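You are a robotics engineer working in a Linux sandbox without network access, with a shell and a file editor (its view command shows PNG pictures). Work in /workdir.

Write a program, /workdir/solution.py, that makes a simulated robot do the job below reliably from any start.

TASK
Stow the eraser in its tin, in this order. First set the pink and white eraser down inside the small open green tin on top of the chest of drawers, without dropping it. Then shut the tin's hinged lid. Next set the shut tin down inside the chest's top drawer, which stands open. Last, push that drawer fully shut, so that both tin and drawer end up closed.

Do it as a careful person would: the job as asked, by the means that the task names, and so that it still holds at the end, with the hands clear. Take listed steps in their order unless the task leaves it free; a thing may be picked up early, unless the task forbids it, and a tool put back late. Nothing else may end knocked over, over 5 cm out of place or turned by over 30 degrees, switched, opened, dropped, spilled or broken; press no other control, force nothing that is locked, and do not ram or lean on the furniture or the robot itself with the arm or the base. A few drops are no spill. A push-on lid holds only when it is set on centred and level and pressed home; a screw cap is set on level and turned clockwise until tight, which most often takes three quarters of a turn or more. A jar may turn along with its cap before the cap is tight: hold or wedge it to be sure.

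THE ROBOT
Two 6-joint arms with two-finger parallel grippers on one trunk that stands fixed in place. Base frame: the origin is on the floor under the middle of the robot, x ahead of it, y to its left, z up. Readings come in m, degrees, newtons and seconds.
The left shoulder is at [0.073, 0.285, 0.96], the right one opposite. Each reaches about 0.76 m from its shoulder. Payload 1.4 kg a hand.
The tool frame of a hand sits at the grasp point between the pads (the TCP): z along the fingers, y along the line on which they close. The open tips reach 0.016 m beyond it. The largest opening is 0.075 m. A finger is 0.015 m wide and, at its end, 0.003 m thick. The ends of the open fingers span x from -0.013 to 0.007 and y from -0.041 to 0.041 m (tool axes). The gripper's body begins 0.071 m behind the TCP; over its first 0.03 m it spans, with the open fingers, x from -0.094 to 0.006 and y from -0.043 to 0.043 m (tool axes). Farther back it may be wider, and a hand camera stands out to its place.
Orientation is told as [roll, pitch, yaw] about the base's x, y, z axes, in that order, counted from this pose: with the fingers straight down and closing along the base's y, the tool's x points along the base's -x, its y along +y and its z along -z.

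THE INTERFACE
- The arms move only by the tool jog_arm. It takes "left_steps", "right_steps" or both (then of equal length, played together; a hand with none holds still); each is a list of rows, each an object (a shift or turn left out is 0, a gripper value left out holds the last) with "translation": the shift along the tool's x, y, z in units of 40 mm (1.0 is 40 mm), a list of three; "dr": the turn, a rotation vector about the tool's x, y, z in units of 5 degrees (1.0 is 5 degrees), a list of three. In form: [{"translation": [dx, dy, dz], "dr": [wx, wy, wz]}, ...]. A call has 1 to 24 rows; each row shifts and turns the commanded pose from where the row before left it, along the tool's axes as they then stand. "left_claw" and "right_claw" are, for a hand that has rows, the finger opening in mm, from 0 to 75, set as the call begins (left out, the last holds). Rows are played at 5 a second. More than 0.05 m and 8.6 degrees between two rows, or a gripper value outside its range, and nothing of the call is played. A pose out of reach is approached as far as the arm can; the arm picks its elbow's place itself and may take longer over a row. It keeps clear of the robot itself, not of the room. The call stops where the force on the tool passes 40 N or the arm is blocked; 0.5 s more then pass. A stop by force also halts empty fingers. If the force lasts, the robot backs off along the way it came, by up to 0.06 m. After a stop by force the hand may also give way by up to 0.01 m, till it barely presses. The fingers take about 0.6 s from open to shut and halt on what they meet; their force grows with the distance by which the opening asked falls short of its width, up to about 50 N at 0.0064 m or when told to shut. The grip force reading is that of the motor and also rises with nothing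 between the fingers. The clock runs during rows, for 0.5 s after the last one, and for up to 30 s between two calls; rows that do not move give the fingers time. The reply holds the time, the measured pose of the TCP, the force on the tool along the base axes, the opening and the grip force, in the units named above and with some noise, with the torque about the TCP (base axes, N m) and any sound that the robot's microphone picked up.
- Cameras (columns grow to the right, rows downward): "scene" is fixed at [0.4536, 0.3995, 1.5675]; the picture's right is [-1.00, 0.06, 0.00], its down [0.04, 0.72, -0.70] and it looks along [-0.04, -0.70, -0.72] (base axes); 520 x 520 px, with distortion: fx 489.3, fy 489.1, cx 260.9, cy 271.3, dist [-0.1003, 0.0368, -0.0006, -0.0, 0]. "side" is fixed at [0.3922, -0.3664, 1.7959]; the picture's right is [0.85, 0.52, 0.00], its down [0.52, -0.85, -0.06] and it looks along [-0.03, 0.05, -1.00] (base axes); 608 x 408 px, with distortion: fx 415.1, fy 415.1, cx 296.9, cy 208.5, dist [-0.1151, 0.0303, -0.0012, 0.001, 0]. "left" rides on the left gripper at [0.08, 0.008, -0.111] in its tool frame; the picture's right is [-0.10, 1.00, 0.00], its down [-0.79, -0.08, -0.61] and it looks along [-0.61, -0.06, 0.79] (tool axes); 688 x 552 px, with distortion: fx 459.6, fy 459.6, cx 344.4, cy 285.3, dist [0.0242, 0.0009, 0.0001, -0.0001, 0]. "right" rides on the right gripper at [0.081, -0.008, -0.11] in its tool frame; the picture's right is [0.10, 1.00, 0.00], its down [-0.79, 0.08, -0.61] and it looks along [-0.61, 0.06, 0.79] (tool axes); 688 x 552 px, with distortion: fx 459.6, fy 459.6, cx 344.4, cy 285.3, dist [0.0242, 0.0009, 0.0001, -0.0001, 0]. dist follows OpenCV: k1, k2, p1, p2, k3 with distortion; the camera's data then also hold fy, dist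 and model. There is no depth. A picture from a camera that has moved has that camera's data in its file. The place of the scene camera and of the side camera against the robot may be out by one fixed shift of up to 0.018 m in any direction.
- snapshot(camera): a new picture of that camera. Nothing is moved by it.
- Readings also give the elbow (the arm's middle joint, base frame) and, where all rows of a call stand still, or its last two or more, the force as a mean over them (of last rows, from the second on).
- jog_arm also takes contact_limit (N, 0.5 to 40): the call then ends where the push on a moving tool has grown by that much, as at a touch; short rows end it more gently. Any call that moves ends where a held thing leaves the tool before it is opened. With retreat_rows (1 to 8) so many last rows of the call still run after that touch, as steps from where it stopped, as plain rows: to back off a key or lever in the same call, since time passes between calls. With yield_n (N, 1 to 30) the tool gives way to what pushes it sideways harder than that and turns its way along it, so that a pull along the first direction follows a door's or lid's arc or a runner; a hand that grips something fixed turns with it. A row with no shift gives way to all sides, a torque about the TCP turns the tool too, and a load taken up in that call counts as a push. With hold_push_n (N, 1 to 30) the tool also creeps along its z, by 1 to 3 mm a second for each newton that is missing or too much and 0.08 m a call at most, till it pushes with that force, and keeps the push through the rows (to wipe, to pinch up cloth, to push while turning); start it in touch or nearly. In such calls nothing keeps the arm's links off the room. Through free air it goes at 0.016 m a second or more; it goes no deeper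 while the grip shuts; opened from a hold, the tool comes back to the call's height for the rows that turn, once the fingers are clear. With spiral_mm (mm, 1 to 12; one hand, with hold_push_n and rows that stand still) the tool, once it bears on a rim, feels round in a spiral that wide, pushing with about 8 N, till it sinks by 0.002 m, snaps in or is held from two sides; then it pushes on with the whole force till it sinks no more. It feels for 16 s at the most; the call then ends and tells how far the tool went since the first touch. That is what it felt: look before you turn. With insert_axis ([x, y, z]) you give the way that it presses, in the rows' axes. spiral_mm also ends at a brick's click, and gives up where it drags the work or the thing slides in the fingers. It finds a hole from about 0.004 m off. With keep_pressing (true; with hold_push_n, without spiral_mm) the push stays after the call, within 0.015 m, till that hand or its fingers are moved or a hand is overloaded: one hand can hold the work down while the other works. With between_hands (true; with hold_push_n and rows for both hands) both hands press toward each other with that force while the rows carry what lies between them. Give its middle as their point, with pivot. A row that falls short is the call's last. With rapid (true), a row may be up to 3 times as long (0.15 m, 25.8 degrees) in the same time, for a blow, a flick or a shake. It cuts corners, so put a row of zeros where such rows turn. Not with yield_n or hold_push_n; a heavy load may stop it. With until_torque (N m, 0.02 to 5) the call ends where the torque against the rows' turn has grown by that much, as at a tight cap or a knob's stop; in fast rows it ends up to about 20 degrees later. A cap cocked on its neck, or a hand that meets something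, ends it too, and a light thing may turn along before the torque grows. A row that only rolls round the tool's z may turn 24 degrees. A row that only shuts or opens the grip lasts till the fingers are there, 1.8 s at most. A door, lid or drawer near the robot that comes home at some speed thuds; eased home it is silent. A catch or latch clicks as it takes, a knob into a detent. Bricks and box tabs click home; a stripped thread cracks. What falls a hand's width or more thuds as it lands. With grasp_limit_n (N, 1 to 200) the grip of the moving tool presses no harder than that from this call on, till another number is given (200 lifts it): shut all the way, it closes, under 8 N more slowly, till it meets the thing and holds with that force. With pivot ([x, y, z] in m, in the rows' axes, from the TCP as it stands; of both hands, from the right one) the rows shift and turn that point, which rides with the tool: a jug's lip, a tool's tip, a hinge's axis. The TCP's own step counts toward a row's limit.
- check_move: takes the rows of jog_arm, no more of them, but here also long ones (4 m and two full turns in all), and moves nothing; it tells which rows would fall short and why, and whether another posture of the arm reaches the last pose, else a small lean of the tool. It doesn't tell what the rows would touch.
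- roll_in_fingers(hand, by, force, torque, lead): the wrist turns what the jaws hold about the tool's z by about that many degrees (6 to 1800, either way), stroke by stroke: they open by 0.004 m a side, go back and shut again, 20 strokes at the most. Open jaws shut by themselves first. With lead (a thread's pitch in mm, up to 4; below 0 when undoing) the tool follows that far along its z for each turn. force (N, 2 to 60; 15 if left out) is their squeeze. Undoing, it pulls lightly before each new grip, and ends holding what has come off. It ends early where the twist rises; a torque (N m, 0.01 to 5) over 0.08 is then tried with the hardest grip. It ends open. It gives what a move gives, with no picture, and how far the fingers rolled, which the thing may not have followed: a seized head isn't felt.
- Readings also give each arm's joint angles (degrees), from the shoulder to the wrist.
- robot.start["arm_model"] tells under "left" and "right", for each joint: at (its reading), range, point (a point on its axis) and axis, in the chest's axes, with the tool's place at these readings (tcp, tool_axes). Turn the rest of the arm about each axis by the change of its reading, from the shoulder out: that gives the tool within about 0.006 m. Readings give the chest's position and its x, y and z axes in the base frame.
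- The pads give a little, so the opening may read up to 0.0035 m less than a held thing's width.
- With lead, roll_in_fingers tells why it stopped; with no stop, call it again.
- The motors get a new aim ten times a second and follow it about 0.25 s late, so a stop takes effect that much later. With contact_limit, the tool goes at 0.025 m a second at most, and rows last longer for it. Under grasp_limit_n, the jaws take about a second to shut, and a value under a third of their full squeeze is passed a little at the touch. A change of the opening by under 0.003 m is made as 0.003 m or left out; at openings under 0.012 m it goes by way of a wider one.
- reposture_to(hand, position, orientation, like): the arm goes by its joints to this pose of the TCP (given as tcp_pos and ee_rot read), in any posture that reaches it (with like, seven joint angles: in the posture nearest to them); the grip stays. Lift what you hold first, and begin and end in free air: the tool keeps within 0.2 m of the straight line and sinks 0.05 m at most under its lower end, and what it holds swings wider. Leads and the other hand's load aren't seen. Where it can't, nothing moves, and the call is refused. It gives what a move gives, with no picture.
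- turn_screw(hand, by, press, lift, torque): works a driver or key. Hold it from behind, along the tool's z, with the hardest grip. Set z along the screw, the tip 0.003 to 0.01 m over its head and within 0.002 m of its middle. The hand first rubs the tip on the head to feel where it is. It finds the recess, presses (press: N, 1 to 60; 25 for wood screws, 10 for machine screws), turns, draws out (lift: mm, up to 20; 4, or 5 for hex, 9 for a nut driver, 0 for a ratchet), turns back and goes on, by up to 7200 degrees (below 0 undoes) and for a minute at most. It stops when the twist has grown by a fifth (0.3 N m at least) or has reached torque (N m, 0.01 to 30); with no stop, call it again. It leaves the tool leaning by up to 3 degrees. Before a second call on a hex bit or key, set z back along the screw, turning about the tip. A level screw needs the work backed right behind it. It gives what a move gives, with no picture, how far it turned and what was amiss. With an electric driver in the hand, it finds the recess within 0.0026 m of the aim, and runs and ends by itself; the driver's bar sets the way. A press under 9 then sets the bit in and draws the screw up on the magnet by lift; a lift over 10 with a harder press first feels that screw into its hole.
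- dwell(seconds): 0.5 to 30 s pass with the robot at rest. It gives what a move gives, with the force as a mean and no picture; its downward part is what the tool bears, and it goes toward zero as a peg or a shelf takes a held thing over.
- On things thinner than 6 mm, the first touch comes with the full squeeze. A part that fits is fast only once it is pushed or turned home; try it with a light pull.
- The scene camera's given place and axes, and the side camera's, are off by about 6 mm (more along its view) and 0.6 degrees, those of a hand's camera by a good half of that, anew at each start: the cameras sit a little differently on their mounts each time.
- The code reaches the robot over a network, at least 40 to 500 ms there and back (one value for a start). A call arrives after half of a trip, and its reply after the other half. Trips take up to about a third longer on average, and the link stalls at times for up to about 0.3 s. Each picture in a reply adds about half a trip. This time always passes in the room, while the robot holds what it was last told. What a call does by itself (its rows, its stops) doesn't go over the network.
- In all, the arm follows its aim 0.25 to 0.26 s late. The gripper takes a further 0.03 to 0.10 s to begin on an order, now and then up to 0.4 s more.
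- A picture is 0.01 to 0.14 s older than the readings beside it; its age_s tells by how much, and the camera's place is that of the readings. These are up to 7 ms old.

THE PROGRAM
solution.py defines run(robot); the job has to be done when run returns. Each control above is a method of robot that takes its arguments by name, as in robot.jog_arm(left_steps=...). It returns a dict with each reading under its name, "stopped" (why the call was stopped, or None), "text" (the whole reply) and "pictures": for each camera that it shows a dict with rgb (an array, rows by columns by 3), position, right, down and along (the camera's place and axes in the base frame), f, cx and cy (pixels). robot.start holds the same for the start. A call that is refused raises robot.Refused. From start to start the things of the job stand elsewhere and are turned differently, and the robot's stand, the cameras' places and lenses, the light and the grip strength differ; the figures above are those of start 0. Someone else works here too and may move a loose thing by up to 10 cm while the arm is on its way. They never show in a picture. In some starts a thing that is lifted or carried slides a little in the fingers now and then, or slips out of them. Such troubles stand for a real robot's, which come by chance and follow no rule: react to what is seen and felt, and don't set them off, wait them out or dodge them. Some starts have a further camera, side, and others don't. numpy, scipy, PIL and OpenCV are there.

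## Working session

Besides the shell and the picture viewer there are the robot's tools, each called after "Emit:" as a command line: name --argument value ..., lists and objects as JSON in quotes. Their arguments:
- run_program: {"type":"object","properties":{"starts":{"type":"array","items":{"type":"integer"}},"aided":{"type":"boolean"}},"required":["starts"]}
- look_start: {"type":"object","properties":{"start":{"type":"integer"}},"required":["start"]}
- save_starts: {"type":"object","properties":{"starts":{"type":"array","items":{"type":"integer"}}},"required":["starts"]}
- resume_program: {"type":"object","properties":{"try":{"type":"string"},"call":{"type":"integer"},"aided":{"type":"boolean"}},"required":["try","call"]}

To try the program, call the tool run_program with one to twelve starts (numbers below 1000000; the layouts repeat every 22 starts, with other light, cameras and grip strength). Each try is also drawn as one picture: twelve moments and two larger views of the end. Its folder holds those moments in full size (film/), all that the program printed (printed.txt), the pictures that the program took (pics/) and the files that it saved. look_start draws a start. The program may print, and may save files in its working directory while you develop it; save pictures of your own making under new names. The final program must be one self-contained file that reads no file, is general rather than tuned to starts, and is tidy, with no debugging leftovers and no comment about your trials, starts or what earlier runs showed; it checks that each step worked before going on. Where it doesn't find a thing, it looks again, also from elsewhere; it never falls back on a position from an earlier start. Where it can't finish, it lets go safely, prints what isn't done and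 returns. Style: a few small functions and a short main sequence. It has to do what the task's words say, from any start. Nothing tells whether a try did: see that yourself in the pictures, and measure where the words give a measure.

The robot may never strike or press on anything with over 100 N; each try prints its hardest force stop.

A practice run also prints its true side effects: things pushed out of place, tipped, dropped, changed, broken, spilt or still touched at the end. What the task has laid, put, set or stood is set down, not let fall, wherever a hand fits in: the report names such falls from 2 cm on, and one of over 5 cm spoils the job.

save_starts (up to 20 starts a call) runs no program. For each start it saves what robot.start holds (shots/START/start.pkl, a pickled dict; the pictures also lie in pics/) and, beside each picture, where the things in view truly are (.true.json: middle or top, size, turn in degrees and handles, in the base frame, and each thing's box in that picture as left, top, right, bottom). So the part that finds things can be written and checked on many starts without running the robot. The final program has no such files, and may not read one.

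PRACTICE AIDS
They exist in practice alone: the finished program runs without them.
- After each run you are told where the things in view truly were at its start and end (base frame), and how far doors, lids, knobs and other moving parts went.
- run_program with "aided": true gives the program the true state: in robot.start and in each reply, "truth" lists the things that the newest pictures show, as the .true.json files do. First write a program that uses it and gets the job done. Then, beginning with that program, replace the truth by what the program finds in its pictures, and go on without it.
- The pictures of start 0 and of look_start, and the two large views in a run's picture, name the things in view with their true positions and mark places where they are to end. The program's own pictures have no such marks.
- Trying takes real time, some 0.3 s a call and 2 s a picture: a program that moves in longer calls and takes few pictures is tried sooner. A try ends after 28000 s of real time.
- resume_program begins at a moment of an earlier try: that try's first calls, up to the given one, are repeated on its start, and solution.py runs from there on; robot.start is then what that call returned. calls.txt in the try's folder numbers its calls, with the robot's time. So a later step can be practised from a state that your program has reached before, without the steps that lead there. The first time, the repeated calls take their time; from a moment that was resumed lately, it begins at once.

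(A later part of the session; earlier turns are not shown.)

```bash
cd /workdir; mkdir -p dev; cat > dev/summ.py <<'E'
import json,glob,pickle,numpy as np
for s in range(40):
    T={}
    for f in glob.glob(f'shots/{s}/pics/*.true.json'):
        for t in json.load(open(f))['things']:
            k=t['name']+('_in' if 'top' in t else '')
            T[k]=t
    d=pickle.load(open(f'shots/{s}/start.pkl','rb'))
    e=T.get('eraser',{});tn=T.get('mint tin',{});l=T.get('mint tin lid',{});dr=T.get('top chest drawer',{});di=T.get('top chest drawer inside_in',{})
    print(s,list(d['pictures'].keys()), d['left_tcp_pos'],d['right_tcp_pos'],d['chest position'],d['pictures']['scene']['position'],d['pictures']['scene']['rgb'].shape)
    print('   er',e.get('centre'),e.get('size'),e.get('yaw'),'tin',tn.get('centre'),tn.get('size'),tn.get('yaw'),'lid',l.get('now'),l.get('axis'),l.get('shut_open'))
    print('   dr',dr.get('centre'),dr.get('handles'),dr.get('axis'),dr.get('now'),dr.get('shut_open'),di.get('top'),di.get('size'),[k for k in T if k not in('eraser','mint tin','mint tin lid','top chest drawer','top chest drawer inside_in','mint tin_in')])
E
python3 dev/summ.py
```

```text
0 ['scene', 'right', 'left', 'side'] [0.2723, -0.0124, 0.9867] [0.2647, -0.2913, 0.9836] [-0.0001, -0.0, 0.9598] [0.4536 0.3995 1.5675] (520, 520, 3)
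   er [0.369, -0.628, 0.806] [0.055, 0.024, 0.012] 113.0 tin [0.468, -0.501, 0.813] [0.075, 0.05, 0.026] 4.0 lid 105.0 [-1.0, -0.07, 0.0] [0.0, 105.0]
   dr [0.458, -0.217, 0.679] [[0.479, 0.046, 0.698], [0.194, -0.238, 0.698]] [-0.71, 0.71, 0.0] 0.17 [0.0, 0.343] [0.5, -0.26, 0.653] [0.687, 0.354] ['face towel']
1 ['scene', 'right', 'left', 'side'] [0.2696, 0.0462, 0.9847] [0.2941, -0.263, 1.015] [0.0001, -0.0, 0.96] [0.4961 0.6222 1.5155] (520, 520, 3)
   er [0.622, -0.345, 0.806] [0.055, 0.024, 0.012] -56.0 tin [0.533, -0.24, 0.813] [0.075, 0.05, 0.026] 166.0 lid 105.0 [0.97, -0.24, 0.0] [0.0, 105.0]
   dr [0.477, -0.03, 0.679] [[0.306, 0.171, 0.698], [0.306, -0.231, 0.698]] [-1.0, 0.0, 0.0] 0.17 [0.0, 0.343] [0.537, -0.03, 0.653] [0.687, 0.354] ['wash bowl', 'hairbrush', 'face towel']
2 ['scene', 'right', 'left', 'side'] [0.2726, -0.0257, 0.9864] [0.1576, -0.5418, 0.9828] [-0.0001, -0.0001, 0.96] [0.5563 0.4766 1.4175] (520, 520, 3)
   er [0.368, -0.706, 0.806] [0.055, 0.024, 0.012] 171.0 tin [0.429, -0.55, 0.813] [0.075, 0.05, 0.026] -19.0 lid 105.0 [-0.95, 0.32, 0.0] [0.0, 105.0]
   dr [0.458, -0.288, 0.679] [[0.479, -0.025, 0.698], [0.194, -0.309, 0.698]] [-0.71, 0.71, 0.0] 0.17 [0.0, 0.343] [0.5, -0.33, 0.653] [0.687, 0.354] ['mug']
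3 ['scene', 'right', 'left', 'side'] [0.2716, -0.0206, 0.9864] [0.1678, -0.5369, 0.9839] [0.0001, 0.0, 0.96] [1.131  0.4476 1.8341] (520, 520, 3)
   er [0.405, -0.48, 0.806] [0.055, 0.024, 0.012] 80.0 tin [0.449, -0.35, 0.813] [0.075, 0.05, 0.026] 141.0 lid 105.0 [0.78, -0.62, 0.0] [0.0, 105.0]
   dr [0.528, -0.147, 0.679] [[0.549, 0.117, 0.698], [0.265, -0.168, 0.698]] [-0.71, 0.71, 0.0] 0.17 [0.0, 0.343] None None ['mug']
4 ['scene', 'right', 'left', 'side'] [0.2707, -0.0308, 0.9867] [0.1601, -0.5375, 1.0259] [-0.0001, 0.0001, 0.96] [0.9931 0.3469 1.9448] (520, 520, 3)
   er [0.464, -0.478, 0.806] [0.055, 0.024, 0.012] 16.0 tin [0.578, -0.429, 0.813] [0.075, 0.05, 0.026] -40.0 lid 105.0 [-0.76, 0.65, 0.0] [0.0, 105.0]
   dr [0.528, -0.217, 0.679] [[0.549, 0.046, 0.698], [0.265, -0.238, 0.698]] [-0.71, 0.71, 0.0] 0.17 [0.0, 0.343] None None []
5 ['scene', 'right', 'left', 'side'] [0.2732, -0.0205, 0.9862] [0.0859, -0.6413, 0.9845] [0.0002, -0.0001, 0.96] [0.7358 0.2858 1.5114] (520, 520, 3)
   er [0.272, -0.674, 0.806] [0.055, 0.024, 0.012] -82.0 tin [0.233, -0.501, 0.813] [0.075, 0.05, 0.026] 70.0 lid 105.0 [-0.35, -0.94, 0.0] [0.0, 105.0]
   dr [0.387, -0.288, 0.679] [[0.408, -0.025, 0.698], [0.124, -0.309, 0.698]] [-0.71, 0.71, 0.0] 0.17 [0.0, 0.343] [0.429, -0.33, 0.653] [0.687, 0.354] ['mug']
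6 ['scene', 'right', 'left', 'side'] [0.272, -0.0311, 0.9781] [0.1576, -0.5386, 0.9823] [-0.0002, 0.0002, 0.96] [0.4144 0.32   1.6498] (520, 520, 3)
   er [0.354, -0.647, 0.806] [0.055, 0.024, 0.012] -16.0 tin [0.491, -0.533, 0.813] [0.075, 0.05, 0.026] 129.0 lid 105.0 [0.63, -0.78, 0.0] [0.0, 105.0]
   dr [0.528, -0.288, 0.679] [[0.549, -0.025, 0.698], [0.265, -0.309, 0.698]] [-0.71, 0.71, 0.0] 0.17 [0.0, 0.343] [0.571, -0.33, 0.653] [0.687, 0.354] []
7 ['scene', 'right', 'left', 'side'] [0.2627, 0.0724, 0.9845] [0.2212, -0.5067, 0.9845] [-0.0001, -0.0, 0.9601] [0.3729 0.6554 1.4725] (520, 520, 3)
   er [0.621, -0.328, 0.806] [0.055, 0.024, 0.012] -126.0 tin [0.517, -0.232, 0.813] [0.075, 0.05, 0.026] -3.0 lid 105.0 [-1.0, 0.05, 0.0] [0.0, 105.0]
   dr [0.477, -0.03, 0.679] [[0.306, 0.171, 0.698], [0.306, -0.231, 0.698]] [-1.0, 0.0, 0.0] 0.17 [0.0, 0.343] [0.537, -0.03, 0.653] [0.687, 0.354] ['wash bowl', 'hairbrush', 'face towel']
8 ['scene', 'right', 'left', 'side'] [0.2697, 0.0503, 0.9857] [0.2391, -0.4879, 0.9827] [-0.0001, -0.0001, 0.9599] [-0.1682 -0.5036  1.936 ] (520, 520, 3)
   er [0.539, -0.257, 0.806] [0.055, 0.024, 0.012] 49.0 tin [0.533, -0.143, 0.813] [0.075, 0.05, 0.026] 163.0 lid 105.0 [0.96, -0.3, 0.0] [0.0, 105.0]
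   dr [0.477, -0.03, 0.679] [[0.306, 0.171, 0.698], [0.306, -0.231, 0.698]] [-1.0, 0.0, 0.0] 0.17 [0.0, 0.343] [0.537, -0.03, 0.653] [0.687, 0.354] ['wash bowl', 'hairbrush', 'face towel']
9 ['scene', 'right', 'left', 'side'] [0.2727, -0.0175, 0.986] [0.3175, -0.4029, 1.0254] [0.0, -0.0002, 0.9601] [-0.0702 -0.8339  1.4038] (520, 520, 3)
   er [0.313, -0.6, 0.806] [0.055, 0.024, 0.012] -100.0 tin [0.411, -0.373, 0.813] [0.075, 0.05, 0.026] -116.0 lid 105.0 [0.44, 0.9, 0.0] [0.0, 105.0]
   dr [0.458, -0.217, 0.679] [[0.479, 0.046, 0.698], [0.194, -0.238, 0.698]] [-0.71, 0.71, 0.0] 0.17 [0.0, 0.343] [0.5, -0.26, 0.653] [0.687, 0.354] ['mug', 'stapler arm', 'stapler', 'face towel']
10 ['scene', 'right', 'left', 'side'] [0.2675, 0.0579, 0.9847] [0.2249, -0.5039, 0.9831] [0.0, -0.0002, 0.9601] [ 0.0465 -0.477   1.6603] (520, 520, 3)
   er [0.525, -0.379, 0.806] [0.055, 0.024, 0.012] 107.0 tin [0.548, -0.201, 0.813] [0.075, 0.05, 0.026] 10.0 lid 105.0 [-0.99, -0.17, 0.0] [0.0, 105.0]
   dr [0.477, -0.03, 0.679] [[0.306, 0.171, 0.698], [0.306, -0.231, 0.698]] [-1.0, 0.0, 0.0] 0.17 [0.0, 0.343] [0.537, -0.03, 0.653] [0.687, 0.354] ['wash bowl', 'hairbrush', 'face towel']
11 ['scene', 'right', 'left', 'side'] [0.3055, 0.3017, 0.9836] [0.1575, -0.5435, 0.9836] [0.0001, 0.0001, 0.9601] [0.568  0.593  1.9594] (520, 520, 3)
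   er [0.28, -0.628, 0.806] [0.055, 0.024, 0.012] -147.0 tin [0.487, -0.489, 0.813] [0.075, 0.05, 0.026] 164.0 lid 105.0 [0.96, -0.28, 0.0] [0.0, 105.0]
   dr [0.458, -0.288, 0.679] [[0.479, -0.025, 0.698], [0.194, -0.309, 0.698]] [-0.71, 0.71, 0.0] 0.17 [0.0, 0.343] [0.5, -0.33, 0.653] [0.687, 0.354] ['mug']
12 ['scene', 'right', 'left', 'side'] [0.3078, 0.3003, 0.984] [0.1573, -0.5486, 0.9833] [0.0002, -0.0002, 0.9602] [0.3393 0.8714 1.762 ] (520, 520, 3)
   er [0.547, -0.576, 0.806] [0.055, 0.024, 0.012] 68.0 tin [0.515, -0.475, 0.813] [0.075, 0.05, 0.026] -78.0 lid 105.0 [-0.21, 0.98, 0.0] [0.0, 105.0]
   dr [0.528, -0.288, 0.679] [[0.549, -0.025, 0.698], [0.265, -0.309, 0.698]] [-0.71, 0.71, 0.0] 0.17 [0.0, 0.343] [0.571, -0.33, 0.653] [0.687, 0.354] []
13 ['scene', 'right', 'left', 'side'] [0.2696, -0.0375, 0.9866] [0.2815, -0.3791, 0.9837] [-0.0002, -0.0001, 0.96] [0.5081 0.7047 1.6704] (520, 520, 3)
   er [0.342, -0.583, 0.806] [0.055, 0.024, 0.012] 43.0 tin [0.448, -0.613, 0.813] [0.075, 0.05, 0.026] 85.0 lid 105.0 [-0.08, -1.0, 0.0] [0.0, 105.0]
   dr [0.458, -0.359, 0.679] [[0.479, -0.095, 0.698], [0.194, -0.38, 0.698]] [-0.71, 0.71, 0.0] 0.17 [0.0, 0.343] [0.5, -0.401, 0.653] [0.687, 0.354] ['face towel']
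14 ['scene', 'right', 'left', 'side'] [0.28, 0.279, 1.0057] [0.2718, 0.0108, 0.9847] [0.0, 0.0001, 0.9599] [ 0.5409 -0.606   1.3944] (520, 520, 3)
   er [0.844, 0.062, 0.806] [0.055, 0.024, 0.012] -11.0 tin [0.747, 0.209, 0.813] [0.075, 0.05, 0.026] 68.0 lid 105.0 [-0.37, -0.93, 0.0] [0.0, 105.0]
   dr [0.5, 0.175, 0.679] [[0.237, 0.196, 0.698], [0.521, -0.088, 0.698]] [-0.71, -0.71, 0.0] 0.17 [0.0, 0.343] [0.542, 0.217, 0.653] [0.687, 0.354] ['wash bowl', 'face towel', 'hairbrush']
15 ['scene', 'right', 'left', 'side'] [0.2714, 0.0375, 0.9856] [0.2268, -0.5043, 0.9834] [0.0001, 0.0, 0.96] [0.4349 0.6947 1.4261] (520, 520, 3)
   er [0.522, -0.379, 0.806] [0.055, 0.024, 0.012] 88.0 tin [0.519, -0.184, 0.813] [0.075, 0.05, 0.026] 163.0 lid 105.0 [0.96, -0.3, 0.0] [0.0, 105.0]
   dr [0.477, -0.03, 0.679] [[0.306, 0.171, 0.698], [0.306, -0.231, 0.698]] [-1.0, 0.0, 0.0] 0.17 [0.0, 0.343] [0.537, -0.03, 0.653] [0.687, 0.354] ['wash bowl', 'hairbrush', 'face towel']
16 ['scene', 'right', 'left', 'side'] [0.2736, -0.0032, 0.9859] [0.1574, -0.5432, 0.9842] [0.0001, 0.0001, 0.96] [0.8389 0.1224 1.6467] (520, 520, 3)
   er [0.438, -0.57, 0.806] [0.055, 0.024, 0.012] -35.0 tin [0.451, -0.431, 0.813] [0.075, 0.05, 0.026] 64.0 lid 105.0 [-0.43, -0.9, 0.0] [0.0, 105.0]
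   dr [0.458, -0.217, 0.679] [[0.479, 0.046, 0.698], [0.194, -0.238, 0.698]] [-0.71, 0.71, 0.0] 0.17 [0.0, 0.343] [0.5, -0.26, 0.653] [0.687, 0.354] ['mug']
17 ['scene', 'right', 'left', 'side'] [0.2654, 0.0611, 0.9842] [0.294, -0.1564, 1.0308] [-0.0001, -0.0001, 0.96] [0.2211 0.839  1.7609] (520, 520, 3)
   er [0.534, -0.393, 0.806] [0.055, 0.024, 0.012] 107.0 tin [0.545, -0.156, 0.813] [0.075, 0.05, 0.026] 10.0 lid 105.0 [-0.99, -0.17, 0.0] [0.0, 105.0]
   dr [0.477, -0.03, 0.679] [[0.306, 0.171, 0.698], [0.306, -0.231, 0.698]] [-1.0, 0.0, 0.0] 0.17 [0.0, 0.343] [0.537, -0.03, 0.653] [0.687, 0.354] ['wash bowl', 'hairbrush', 'face towel']
18 ['scene', 'right', 'left', 'side'] [0.3063, 0.2983, 1.0118] [0.2761, -0.3701, 1.012] [-0.0, 0.0, 0.9601] [0.7086 0.548  1.4481] (520, 520, 3)
   er [0.276, -0.527, 0.806] [0.055, 0.024, 0.012] 75.0 tin [0.38, -0.479, 0.813] [0.075, 0.05, 0.026] -108.0 lid 105.0 [0.32, 0.95, 0.0] [0.0, 105.0]
   dr [0.458, -0.288, 0.679] [[0.479, -0.025, 0.698], [0.194, -0.309, 0.698]] [-0.71, 0.71, 0.0] 0.17 [0.0, 0.343] [0.5, -0.33, 0.653] [0.687, 0.354] ['face towel']
19 ['scene', 'right', 'left', 'side'] [0.3065, 0.3019, 0.9836] [0.2442, -0.3075, 0.9832] [-0.0002, 0.0001, 0.9601] [0.6329 0.6452 1.3855] (520, 520, 3)
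   er [0.423, -0.593, 0.806] [0.055, 0.024, 0.012] 20.0 tin [0.395, -0.414, 0.813] [0.075, 0.05, 0.026] -113.0 lid 105.0 [0.38, 0.92, 0.0] [0.0, 105.0]
   dr [0.458, -0.217, 0.679] [[0.479, 0.046, 0.698], [0.194, -0.238, 0.698]] [-0.71, 0.71, 0.0] 0.17 [0.0, 0.343] [0.5, -0.26, 0.653] [0.687, 0.354] ['face towel']
20 ['scene', 'right', 'left', 'side'] [0.2705, -0.0301, 0.9869] [0.157, -0.544, 0.9837] [0.0001, 0.0002, 0.9599] [0.69   0.6545 1.7532] (520, 520, 3)
   er [0.346, -0.651, 0.806] [0.055, 0.024, 0.012] -96.0 tin [0.486, -0.568, 0.813] [0.075, 0.05, 0.026] 49.0 lid 105.0 [-0.66, -0.75, 0.0] [0.0, 105.0]
   dr [0.528, -0.359, 0.679] [[0.549, -0.095, 0.698], [0.265, -0.38, 0.698]] [-0.71, 0.71, 0.0] 0.17 [0.0, 0.343] [0.571, -0.401, 0.653] [0.687, 0.354] []
21 ['scene', 'right', 'left', 'side'] [0.2956, 0.1559, 0.9842] [0.3132, -0.1112, 0.9852] [-0.0002, 0.0001, 0.96] [ 0.5602 -0.6339  1.4878] (520, 520, 3)
   er [0.847, 0.019, 0.806] [0.055, 0.024, 0.012] 55.0 tin [0.752, 0.019, 0.813] [0.075, 0.05, 0.026] 54.0 lid 105.0 [-0.59, -0.81, 0.0] [0.0, 105.0]
   dr [0.571, 0.104, 0.679] [[0.308, 0.125, 0.698], [0.592, -0.159, 0.698]] [-0.71, -0.71, 0.0] 0.17 [0.0, 0.343] [0.613, 0.146, 0.653] [0.687, 0.354] ['wash bowl', 'hairbrush', 'face towel']
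22 ['scene', 'right', 'left', 'side'] [0.3062, 0.2994, 0.9834] [0.298, -0.4046, 0.9839] [-0.0002, -0.0002, 0.96] [0.4798 0.6848 1.3781] (520, 520, 3)
   er [0.369, -0.628, 0.806] [0.055, 0.024, 0.012] 113.0 tin [0.468, -0.501, 0.813] [0.075, 0.05, 0.026] 4.0 lid 105.0 [-1.0, -0.07, 0.0] [0.0, 105.0]
   dr [0.458, -0.217, 0.679] [[0.479, 0.046, 0.698], [0.194, -0.238, 0.698]] [-0.71, 0.71, 0.0] 0.17 [0.0, 0.343] [0.5, -0.26, 0.653] [0.687, 0.354] ['mug', 'stapler', 'stapler arm', 'face towel']
23 ['scene', 'right', 'left', 'side'] [0.271, 0.0376, 0.9848] [0.2899, -0.2673, 1.0253] [0.0001, -0.0, 0.9601] [0.1961 0.713  1.3236] (520, 520, 3)
   er [0.622, -0.345, 0.806] [0.055, 0.024, 0.012] -56.0 tin [0.533, -0.24, 0.813] [0.075, 0.05, 0.026] 166.0 lid 105.0 [0.97, -0.24, 0.0] [0.0, 105.0]
   dr [0.477, -0.03, 0.679] [[0.306, 0.171, 0.698], [0.306, -0.231, 0.698]] [-1.0, 0.0, 0.0] 0.17 [0.0, 0.343] [0.537, -0.03, 0.653] [0.687, 0.354] ['wash bowl', 'hairbrush', 'face towel']
24 ['scene', 'right', 'left', 'side'] [0.2717, -0.0105, 0.9866] [0.2688, -0.3432, 1.0157] [-0.0001, 0.0002, 0.96] [-0.4351 -0.8759  1.6446] (520, 520, 3)
   er [0.368, -0.706, 0.806] [0.055, 0.024, 0.012] 171.0 tin [0.429, -0.55, 0.813] [0.075, 0.05, 0.026] -19.0 lid 105.0 [-0.95, 0.32, 0.0] [0.0, 105.0]
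   dr [0.458, -0.288, 0.679] [[0.479, -0.025, 0.698], [0.194, -0.309, 0.698]] [-0.71, 0.71, 0.0] 0.17 [0.0, 0.343] [0.5, -0.33, 0.653] [0.687, 0.354] ['face towel']
25 ['scene', 'right', 'left', 'side'] [0.2694, -0.039, 0.9863] [0.17, -0.5439, 0.9836] [0.0001, 0.0001, 0.96] [1.0544 0.4341 1.8904] (520, 520, 3)
   er [0.405, -0.48, 0.806] [0.055, 0.024, 0.012] 80.0 tin [0.449, -0.35, 0.813] [0.075, 0.05, 0.026] 141.0 lid 105.0 [0.78, -0.62, 0.0] [0.0, 105.0]
   dr [0.528, -0.147, 0.679] [[0.549, 0.117, 0.698], [0.265, -0.168, 0.698]] [-0.71, 0.71, 0.0] 0.17 [0.0, 0.343] [0.571, -0.189, 0.653] [0.687, 0.354] ['mug']
26 ['scene', 'right', 'left', 'side'] [0.2725, -0.0034, 0.9861] [0.3105, -0.4207, 0.9847] [0.0, 0.0001, 0.96] [0.4754 0.5177 1.4984] (520, 520, 3)
   er [0.464, -0.478, 0.806] [0.055, 0.024, 0.012] 16.0 tin [0.578, -0.429, 0.813] [0.075, 0.05, 0.026] -40.0 lid 105.0 [-0.76, 0.65, 0.0] [0.0, 105.0]
   dr [0.528, -0.217, 0.679] [[0.549, 0.046, 0.698], [0.265, -0.238, 0.698]] [-0.71, 0.71, 0.0] 0.17 [0.0, 0.343] [0.571, -0.26, 0.653] [0.687, 0.354] ['mug', 'stapler', 'stapler arm']
27 ['scene', 'right', 'left', 'side'] [0.2696, -0.0357, 0.987] [0.1588, -0.5462, 0.9838] [0.0001, 0.0, 0.96] [0.8162 0.2339 1.4995] (520, 520, 3)
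   er [0.272, -0.674, 0.806] [0.055, 0.024, 0.012] -82.0 tin [0.233, -0.501, 0.813] [0.075, 0.05, 0.026] 70.0 lid 105.0 [-0.35, -0.94, 0.0] [0.0, 105.0]
   dr [0.387, -0.288, 0.679] [[0.408, -0.025, 0.698], [0.124, -0.309, 0.698]] [-0.71, 0.71, 0.0] 0.17 [0.0, 0.343] [0.429, -0.33, 0.653] [0.687, 0.354] ['mug', 'stapler', 'stapler arm', 'wash bowl']
28 ['scene', 'right', 'left', 'side'] [0.2705, -0.0263, 0.9857] [0.2803, -0.3089, 0.9837] [0.0, -0.0, 0.96] [0.6728 0.6254 1.8233] (520, 520, 3)
   er [0.354, -0.647, 0.806] [0.055, 0.024, 0.012] -16.0 tin [0.491, -0.533, 0.813] [0.075, 0.05, 0.026] 129.0 lid 105.0 [0.63, -0.78, 0.0] [0.0, 105.0]
   dr [0.528, -0.288, 0.679] [[0.549, -0.025, 0.698], [0.265, -0.309, 0.698]] [-0.71, 0.71, 0.0] 0.17 [0.0, 0.343] [0.571, -0.33, 0.653] [0.687, 0.354] []
29 ['scene', 'right', 'left', 'side'] [0.2722, 0.0255, 0.985] [0.3118, -0.2406, 0.9843] [0.0, -0.0001, 0.96] [0.1273 0.6337 1.8957] (520, 520, 3)
   er [0.621, -0.328, 0.806] [0.055, 0.024, 0.012] -126.0 tin [0.517, -0.232, 0.813] [0.075, 0.05, 0.026] -3.0 lid 105.0 [-1.0, 0.05, 0.0] [0.0, 105.0]
   dr [0.477, -0.03, 0.679] [[0.306, 0.171, 0.698], [0.306, -0.231, 0.698]] [-1.0, 0.0, 0.0] 0.17 [0.0, 0.343] [0.537, -0.03, 0.653] [0.687, 0.354] ['face towel', 'hairbrush', 'wash bowl']
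30 ['scene', 'right', 'left', 'side'] [0.2603, 0.0885, 1.0219] [0.2392, -0.4882, 0.9823] [0.0001, -0.0, 0.9599] [ 0.2964 -0.6203  1.6499] (520, 520, 3)
   er [0.539, -0.257, 0.806] [0.055, 0.024, 0.012] 49.0 tin [0.533, -0.143, 0.813] [0.075, 0.05, 0.026] 163.0 lid 105.0 [0.96, -0.3, 0.0] [0.0, 105.0]
   dr [0.477, -0.03, 0.679] [[0.306, 0.171, 0.698], [0.306, -0.231, 0.698]] [-1.0, 0.0, 0.0] 0.17 [0.0, 0.343] [0.537, -0.03, 0.653] [0.687, 0.354] ['wash bowl', 'hairbrush']
31 ['scene', 'right', 'left', 'side'] [0.2689, -0.0384, 0.9859] [0.2659, -0.2913, 0.9842] [0.0, -0.0, 0.9597] [0.5573 0.4501 1.5108] (520, 520, 3)
   er [0.313, -0.6, 0.806] [0.055, 0.024, 0.012] -99.0 tin [0.411, -0.373, 0.813] [0.075, 0.05, 0.026] -116.0 lid 105.0 [0.44, 0.9, 0.0] [0.0, 105.0]
   dr [0.458, -0.217, 0.679] [[0.479, 0.046, 0.698], [0.194, -0.238, 0.698]] [-0.71, 0.71, 0.0] 0.17 [0.0, 0.343] [0.5, -0.26, 0.653] [0.687, 0.354] ['face towel']
32 ['scene', 'right', 'left', 'side'] [0.2637, 0.0727, 1.0093] [0.2235, -0.5006, 1.0241] [-0.0002, 0.0, 0.9599] [0.4215 0.6715 1.459 ] (520, 520, 3)
   er [0.525, -0.379, 0.806] [0.055, 0.024, 0.012] 107.0 tin [0.548, -0.201, 0.813] [0.075, 0.05, 0.026] 10.0 lid 105.0 [-0.99, -0.17, 0.0] [0.0, 105.0]
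   dr [0.477, -0.03, 0.679] [[0.306, 0.171, 0.698], [0.306, -0.231, 0.698]] [-1.0, 0.0, 0.0] 0.17 [0.0, 0.343] [0.537, -0.03, 0.653] [0.687, 0.354] ['wash bowl', 'hairbrush', 'face towel']
33 ['scene', 'right', 'left', 'side'] [0.2716, -0.0002, 0.9859] [0.1581, -0.5367, 1.0122] [0.0001, 0.0001, 0.96] [1.1154 0.4491 2.2521] (520, 520, 3)
   er [0.28, -0.628, 0.806] [0.055, 0.024, 0.012] -147.0 tin [0.487, -0.489, 0.813] [0.075, 0.05, 0.026] 164.0 lid 105.0 [0.96, -0.28, 0.0] [0.0, 105.0]
   dr [0.458, -0.288, 0.679] [[0.479, -0.025, 0.698], [0.194, -0.309, 0.698]] [-0.71, 0.71, 0.0] 0.17 [0.0, 0.343] [0.5, -0.33, 0.653] [0.687, 0.354] ['mug']
34 ['scene', 'right', 'left', 'side'] [0.3082, 0.3004, 1.0117] [0.2834, -0.4366, 1.0123] [-0.0001, 0.0001, 0.9601] [0.6967 0.9758 1.554 ] (520, 520, 3)
   er [0.547, -0.576, 0.806] [0.055, 0.024, 0.012] 68.0 tin [0.515, -0.475, 0.813] [0.075, 0.05, 0.026] -78.0 lid 105.0 [-0.21, 0.98, 0.0] [0.0, 105.0]
   dr [0.528, -0.288, 0.679] [[0.549, -0.025, 0.698], [0.265, -0.309, 0.698]] [-0.71, 0.71, 0.0] 0.17 [0.0, 0.343] [0.571, -0.33, 0.653] [0.687, 0.354] []
35 ['scene', 'right', 'left', 'side'] [0.2693, -0.0369, 0.9863] [0.2541, -0.299, 1.0052] [-0.0001, -0.0, 0.9601] [-0.3114 -1.0546  1.6544] (520, 520, 3)
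   er [0.342, -0.583, 0.806] [0.055, 0.024, 0.012] 43.0 tin [0.448, -0.613, 0.813] [0.075, 0.05, 0.026] 85.0 lid 105.0 [-0.08, -1.0, 0.0] [0.0, 105.0]
   dr [0.458, -0.359, 0.679] [[0.479, -0.095, 0.698], [0.194, -0.38, 0.698]] [-0.71, 0.71, 0.0] 0.17 [0.0, 0.343] [0.5, -0.401, 0.653] [0.687, 0.354] []
36 ['scene', 'right', 'left', 'side'] [0.3256, 0.3639, 0.9844] [0.2711, -0.0154, 0.9848] [-0.0001, 0.0001, 0.96] [ 0.3431 -0.7982  1.7244] (520, 520, 3)
   er [0.844, 0.062, 0.806] [0.055, 0.024, 0.012] -11.0 tin [0.747, 0.209, 0.813] [0.075, 0.05, 0.026] 68.0 lid 105.0 [-0.37, -0.93, 0.0] [0.0, 105.0]
   dr [0.5, 0.175, 0.679] [[0.237, 0.196, 0.698], [0.521, -0.088, 0.698]] [-0.71, -0.71, 0.0] 0.17 [0.0, 0.343] [0.542, 0.217, 0.653] [0.687, 0.354] ['wash bowl', 'face towel', 'hairbrush', 'paint box', 'sponge']
37 ['scene', 'right', 'left', 'side'] [0.2622, 0.0737, 0.9853] [0.2868, -0.1695, 1.0223] [0.0001, -0.0, 0.96] [-0.3735 -0.6985  1.57  ] (520, 520, 3)
   er [0.522, -0.379, 0.806] [0.055, 0.024, 0.012] 88.0 tin [0.519, -0.184, 0.813] [0.075, 0.05, 0.026] 163.0 lid 105.0 [0.96, -0.3, 0.0] [0.0, 105.0]
   dr [0.477, -0.03, 0.679] [[0.306, 0.171, 0.698], [0.306, -0.231, 0.698]] [-1.0, 0.0, 0.0] 0.17 [0.0, 0.343] [0.537, -0.03, 0.653] [0.687, 0.354] ['wash bowl', 'hairbrush', 'face towel']
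38 ['scene', 'right', 'left', 'side'] [0.2704, -0.0355, 0.9867] [0.1573, -0.5506, 1.0212] [0.0001, -0.0, 0.96] [0.3138 0.4967 1.4402] (520, 520, 3)
   er [0.438, -0.57, 0.806] [0.055, 0.024, 0.012] -35.0 tin [0.451, -0.431, 0.813] [0.075, 0.05, 0.026] 64.0 lid 105.0 [-0.43, -0.9, 0.0] [0.0, 105.0]
   dr [0.458, -0.217, 0.679] [[0.479, 0.046, 0.698], [0.194, -0.238, 0.698]] [-0.71, 0.71, 0.0] 0.17 [0.0, 0.343] [0.5, -0.26, 0.653] [0.687, 0.354] ['mug']
39 ['scene', 'right', 'left', 'side'] [0.2637, 0.0669, 0.9845] [0.2316, -0.4935, 1.033] [-0.0001, -0.0001, 0.9599] [ 0.4341 -0.6896  1.6248] (520, 520, 3)
   er [0.534, -0.393, 0.806] [0.055, 0.024, 0.012] 107.0 tin [0.545, -0.156, 0.813] [0.075, 0.05, 0.026] 10.0 lid 105.0 [-0.99, -0.17, 0.0] [0.0, 105.0]
   dr [0.477, -0.03, 0.679] [[0.306, 0.171, 0.698], [0.306, -0.231, 0.698]] [-1.0, 0.0, 0.0] 0.17 [0.0, 0.343] [0.537, -0.03, 0.653] [0.687, 0.354] ['wash bowl', 'hairbrush', 'face towel']
```

```bash
cd /workdir; cat > dev/mont.py <<'E'
import cv2,sys,numpy as np
def mont(files,cols,w,out,labels=None,gain=1.0):
    ims=[]
    for i,f in enumerate(files):
        im=cv2.imread(f) if isinstance(f,str) else f
        if im is None: im=np.zeros((100,100,3),np.uint8)
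        im=np.clip(im*gain,0,255).astype(np.uint8)
        h=int(im.shape[0]*w/im.shape[1]); im=cv2.resize(im,(w,h),interpolation=cv2.INTER_AREA if w<im.shape[1] else cv2.INTER_CUBIC)
        cv2.putText(im,str(labels[i]) if labels else '',(5,20),0,0.6,(0,255,255),2)
        ims.append(im)
    H=max(i.shape[0] for i in ims)
    ims=[np.pad(i,((0,H-i.shape[0]),(0,0),(0,0))) for i in ims]
    while len(ims)%cols: ims.append(np.zeros_like(ims[0]))
    cv2.imwrite(out,np.vstack([np.hstack(ims[i:i+cols]) for i in range(0,len(ims),cols)]))
if __name__=='__main__':
    for k in range(4):
        r=list(range(k*6,k*6+6))
        mont([f'shots/{s}/pics/000_scene.png' for s in r],3,560,f'dev/m{k}.png',r,1.3)
E
python3 dev/mont.py
```

```text
(no output)
```

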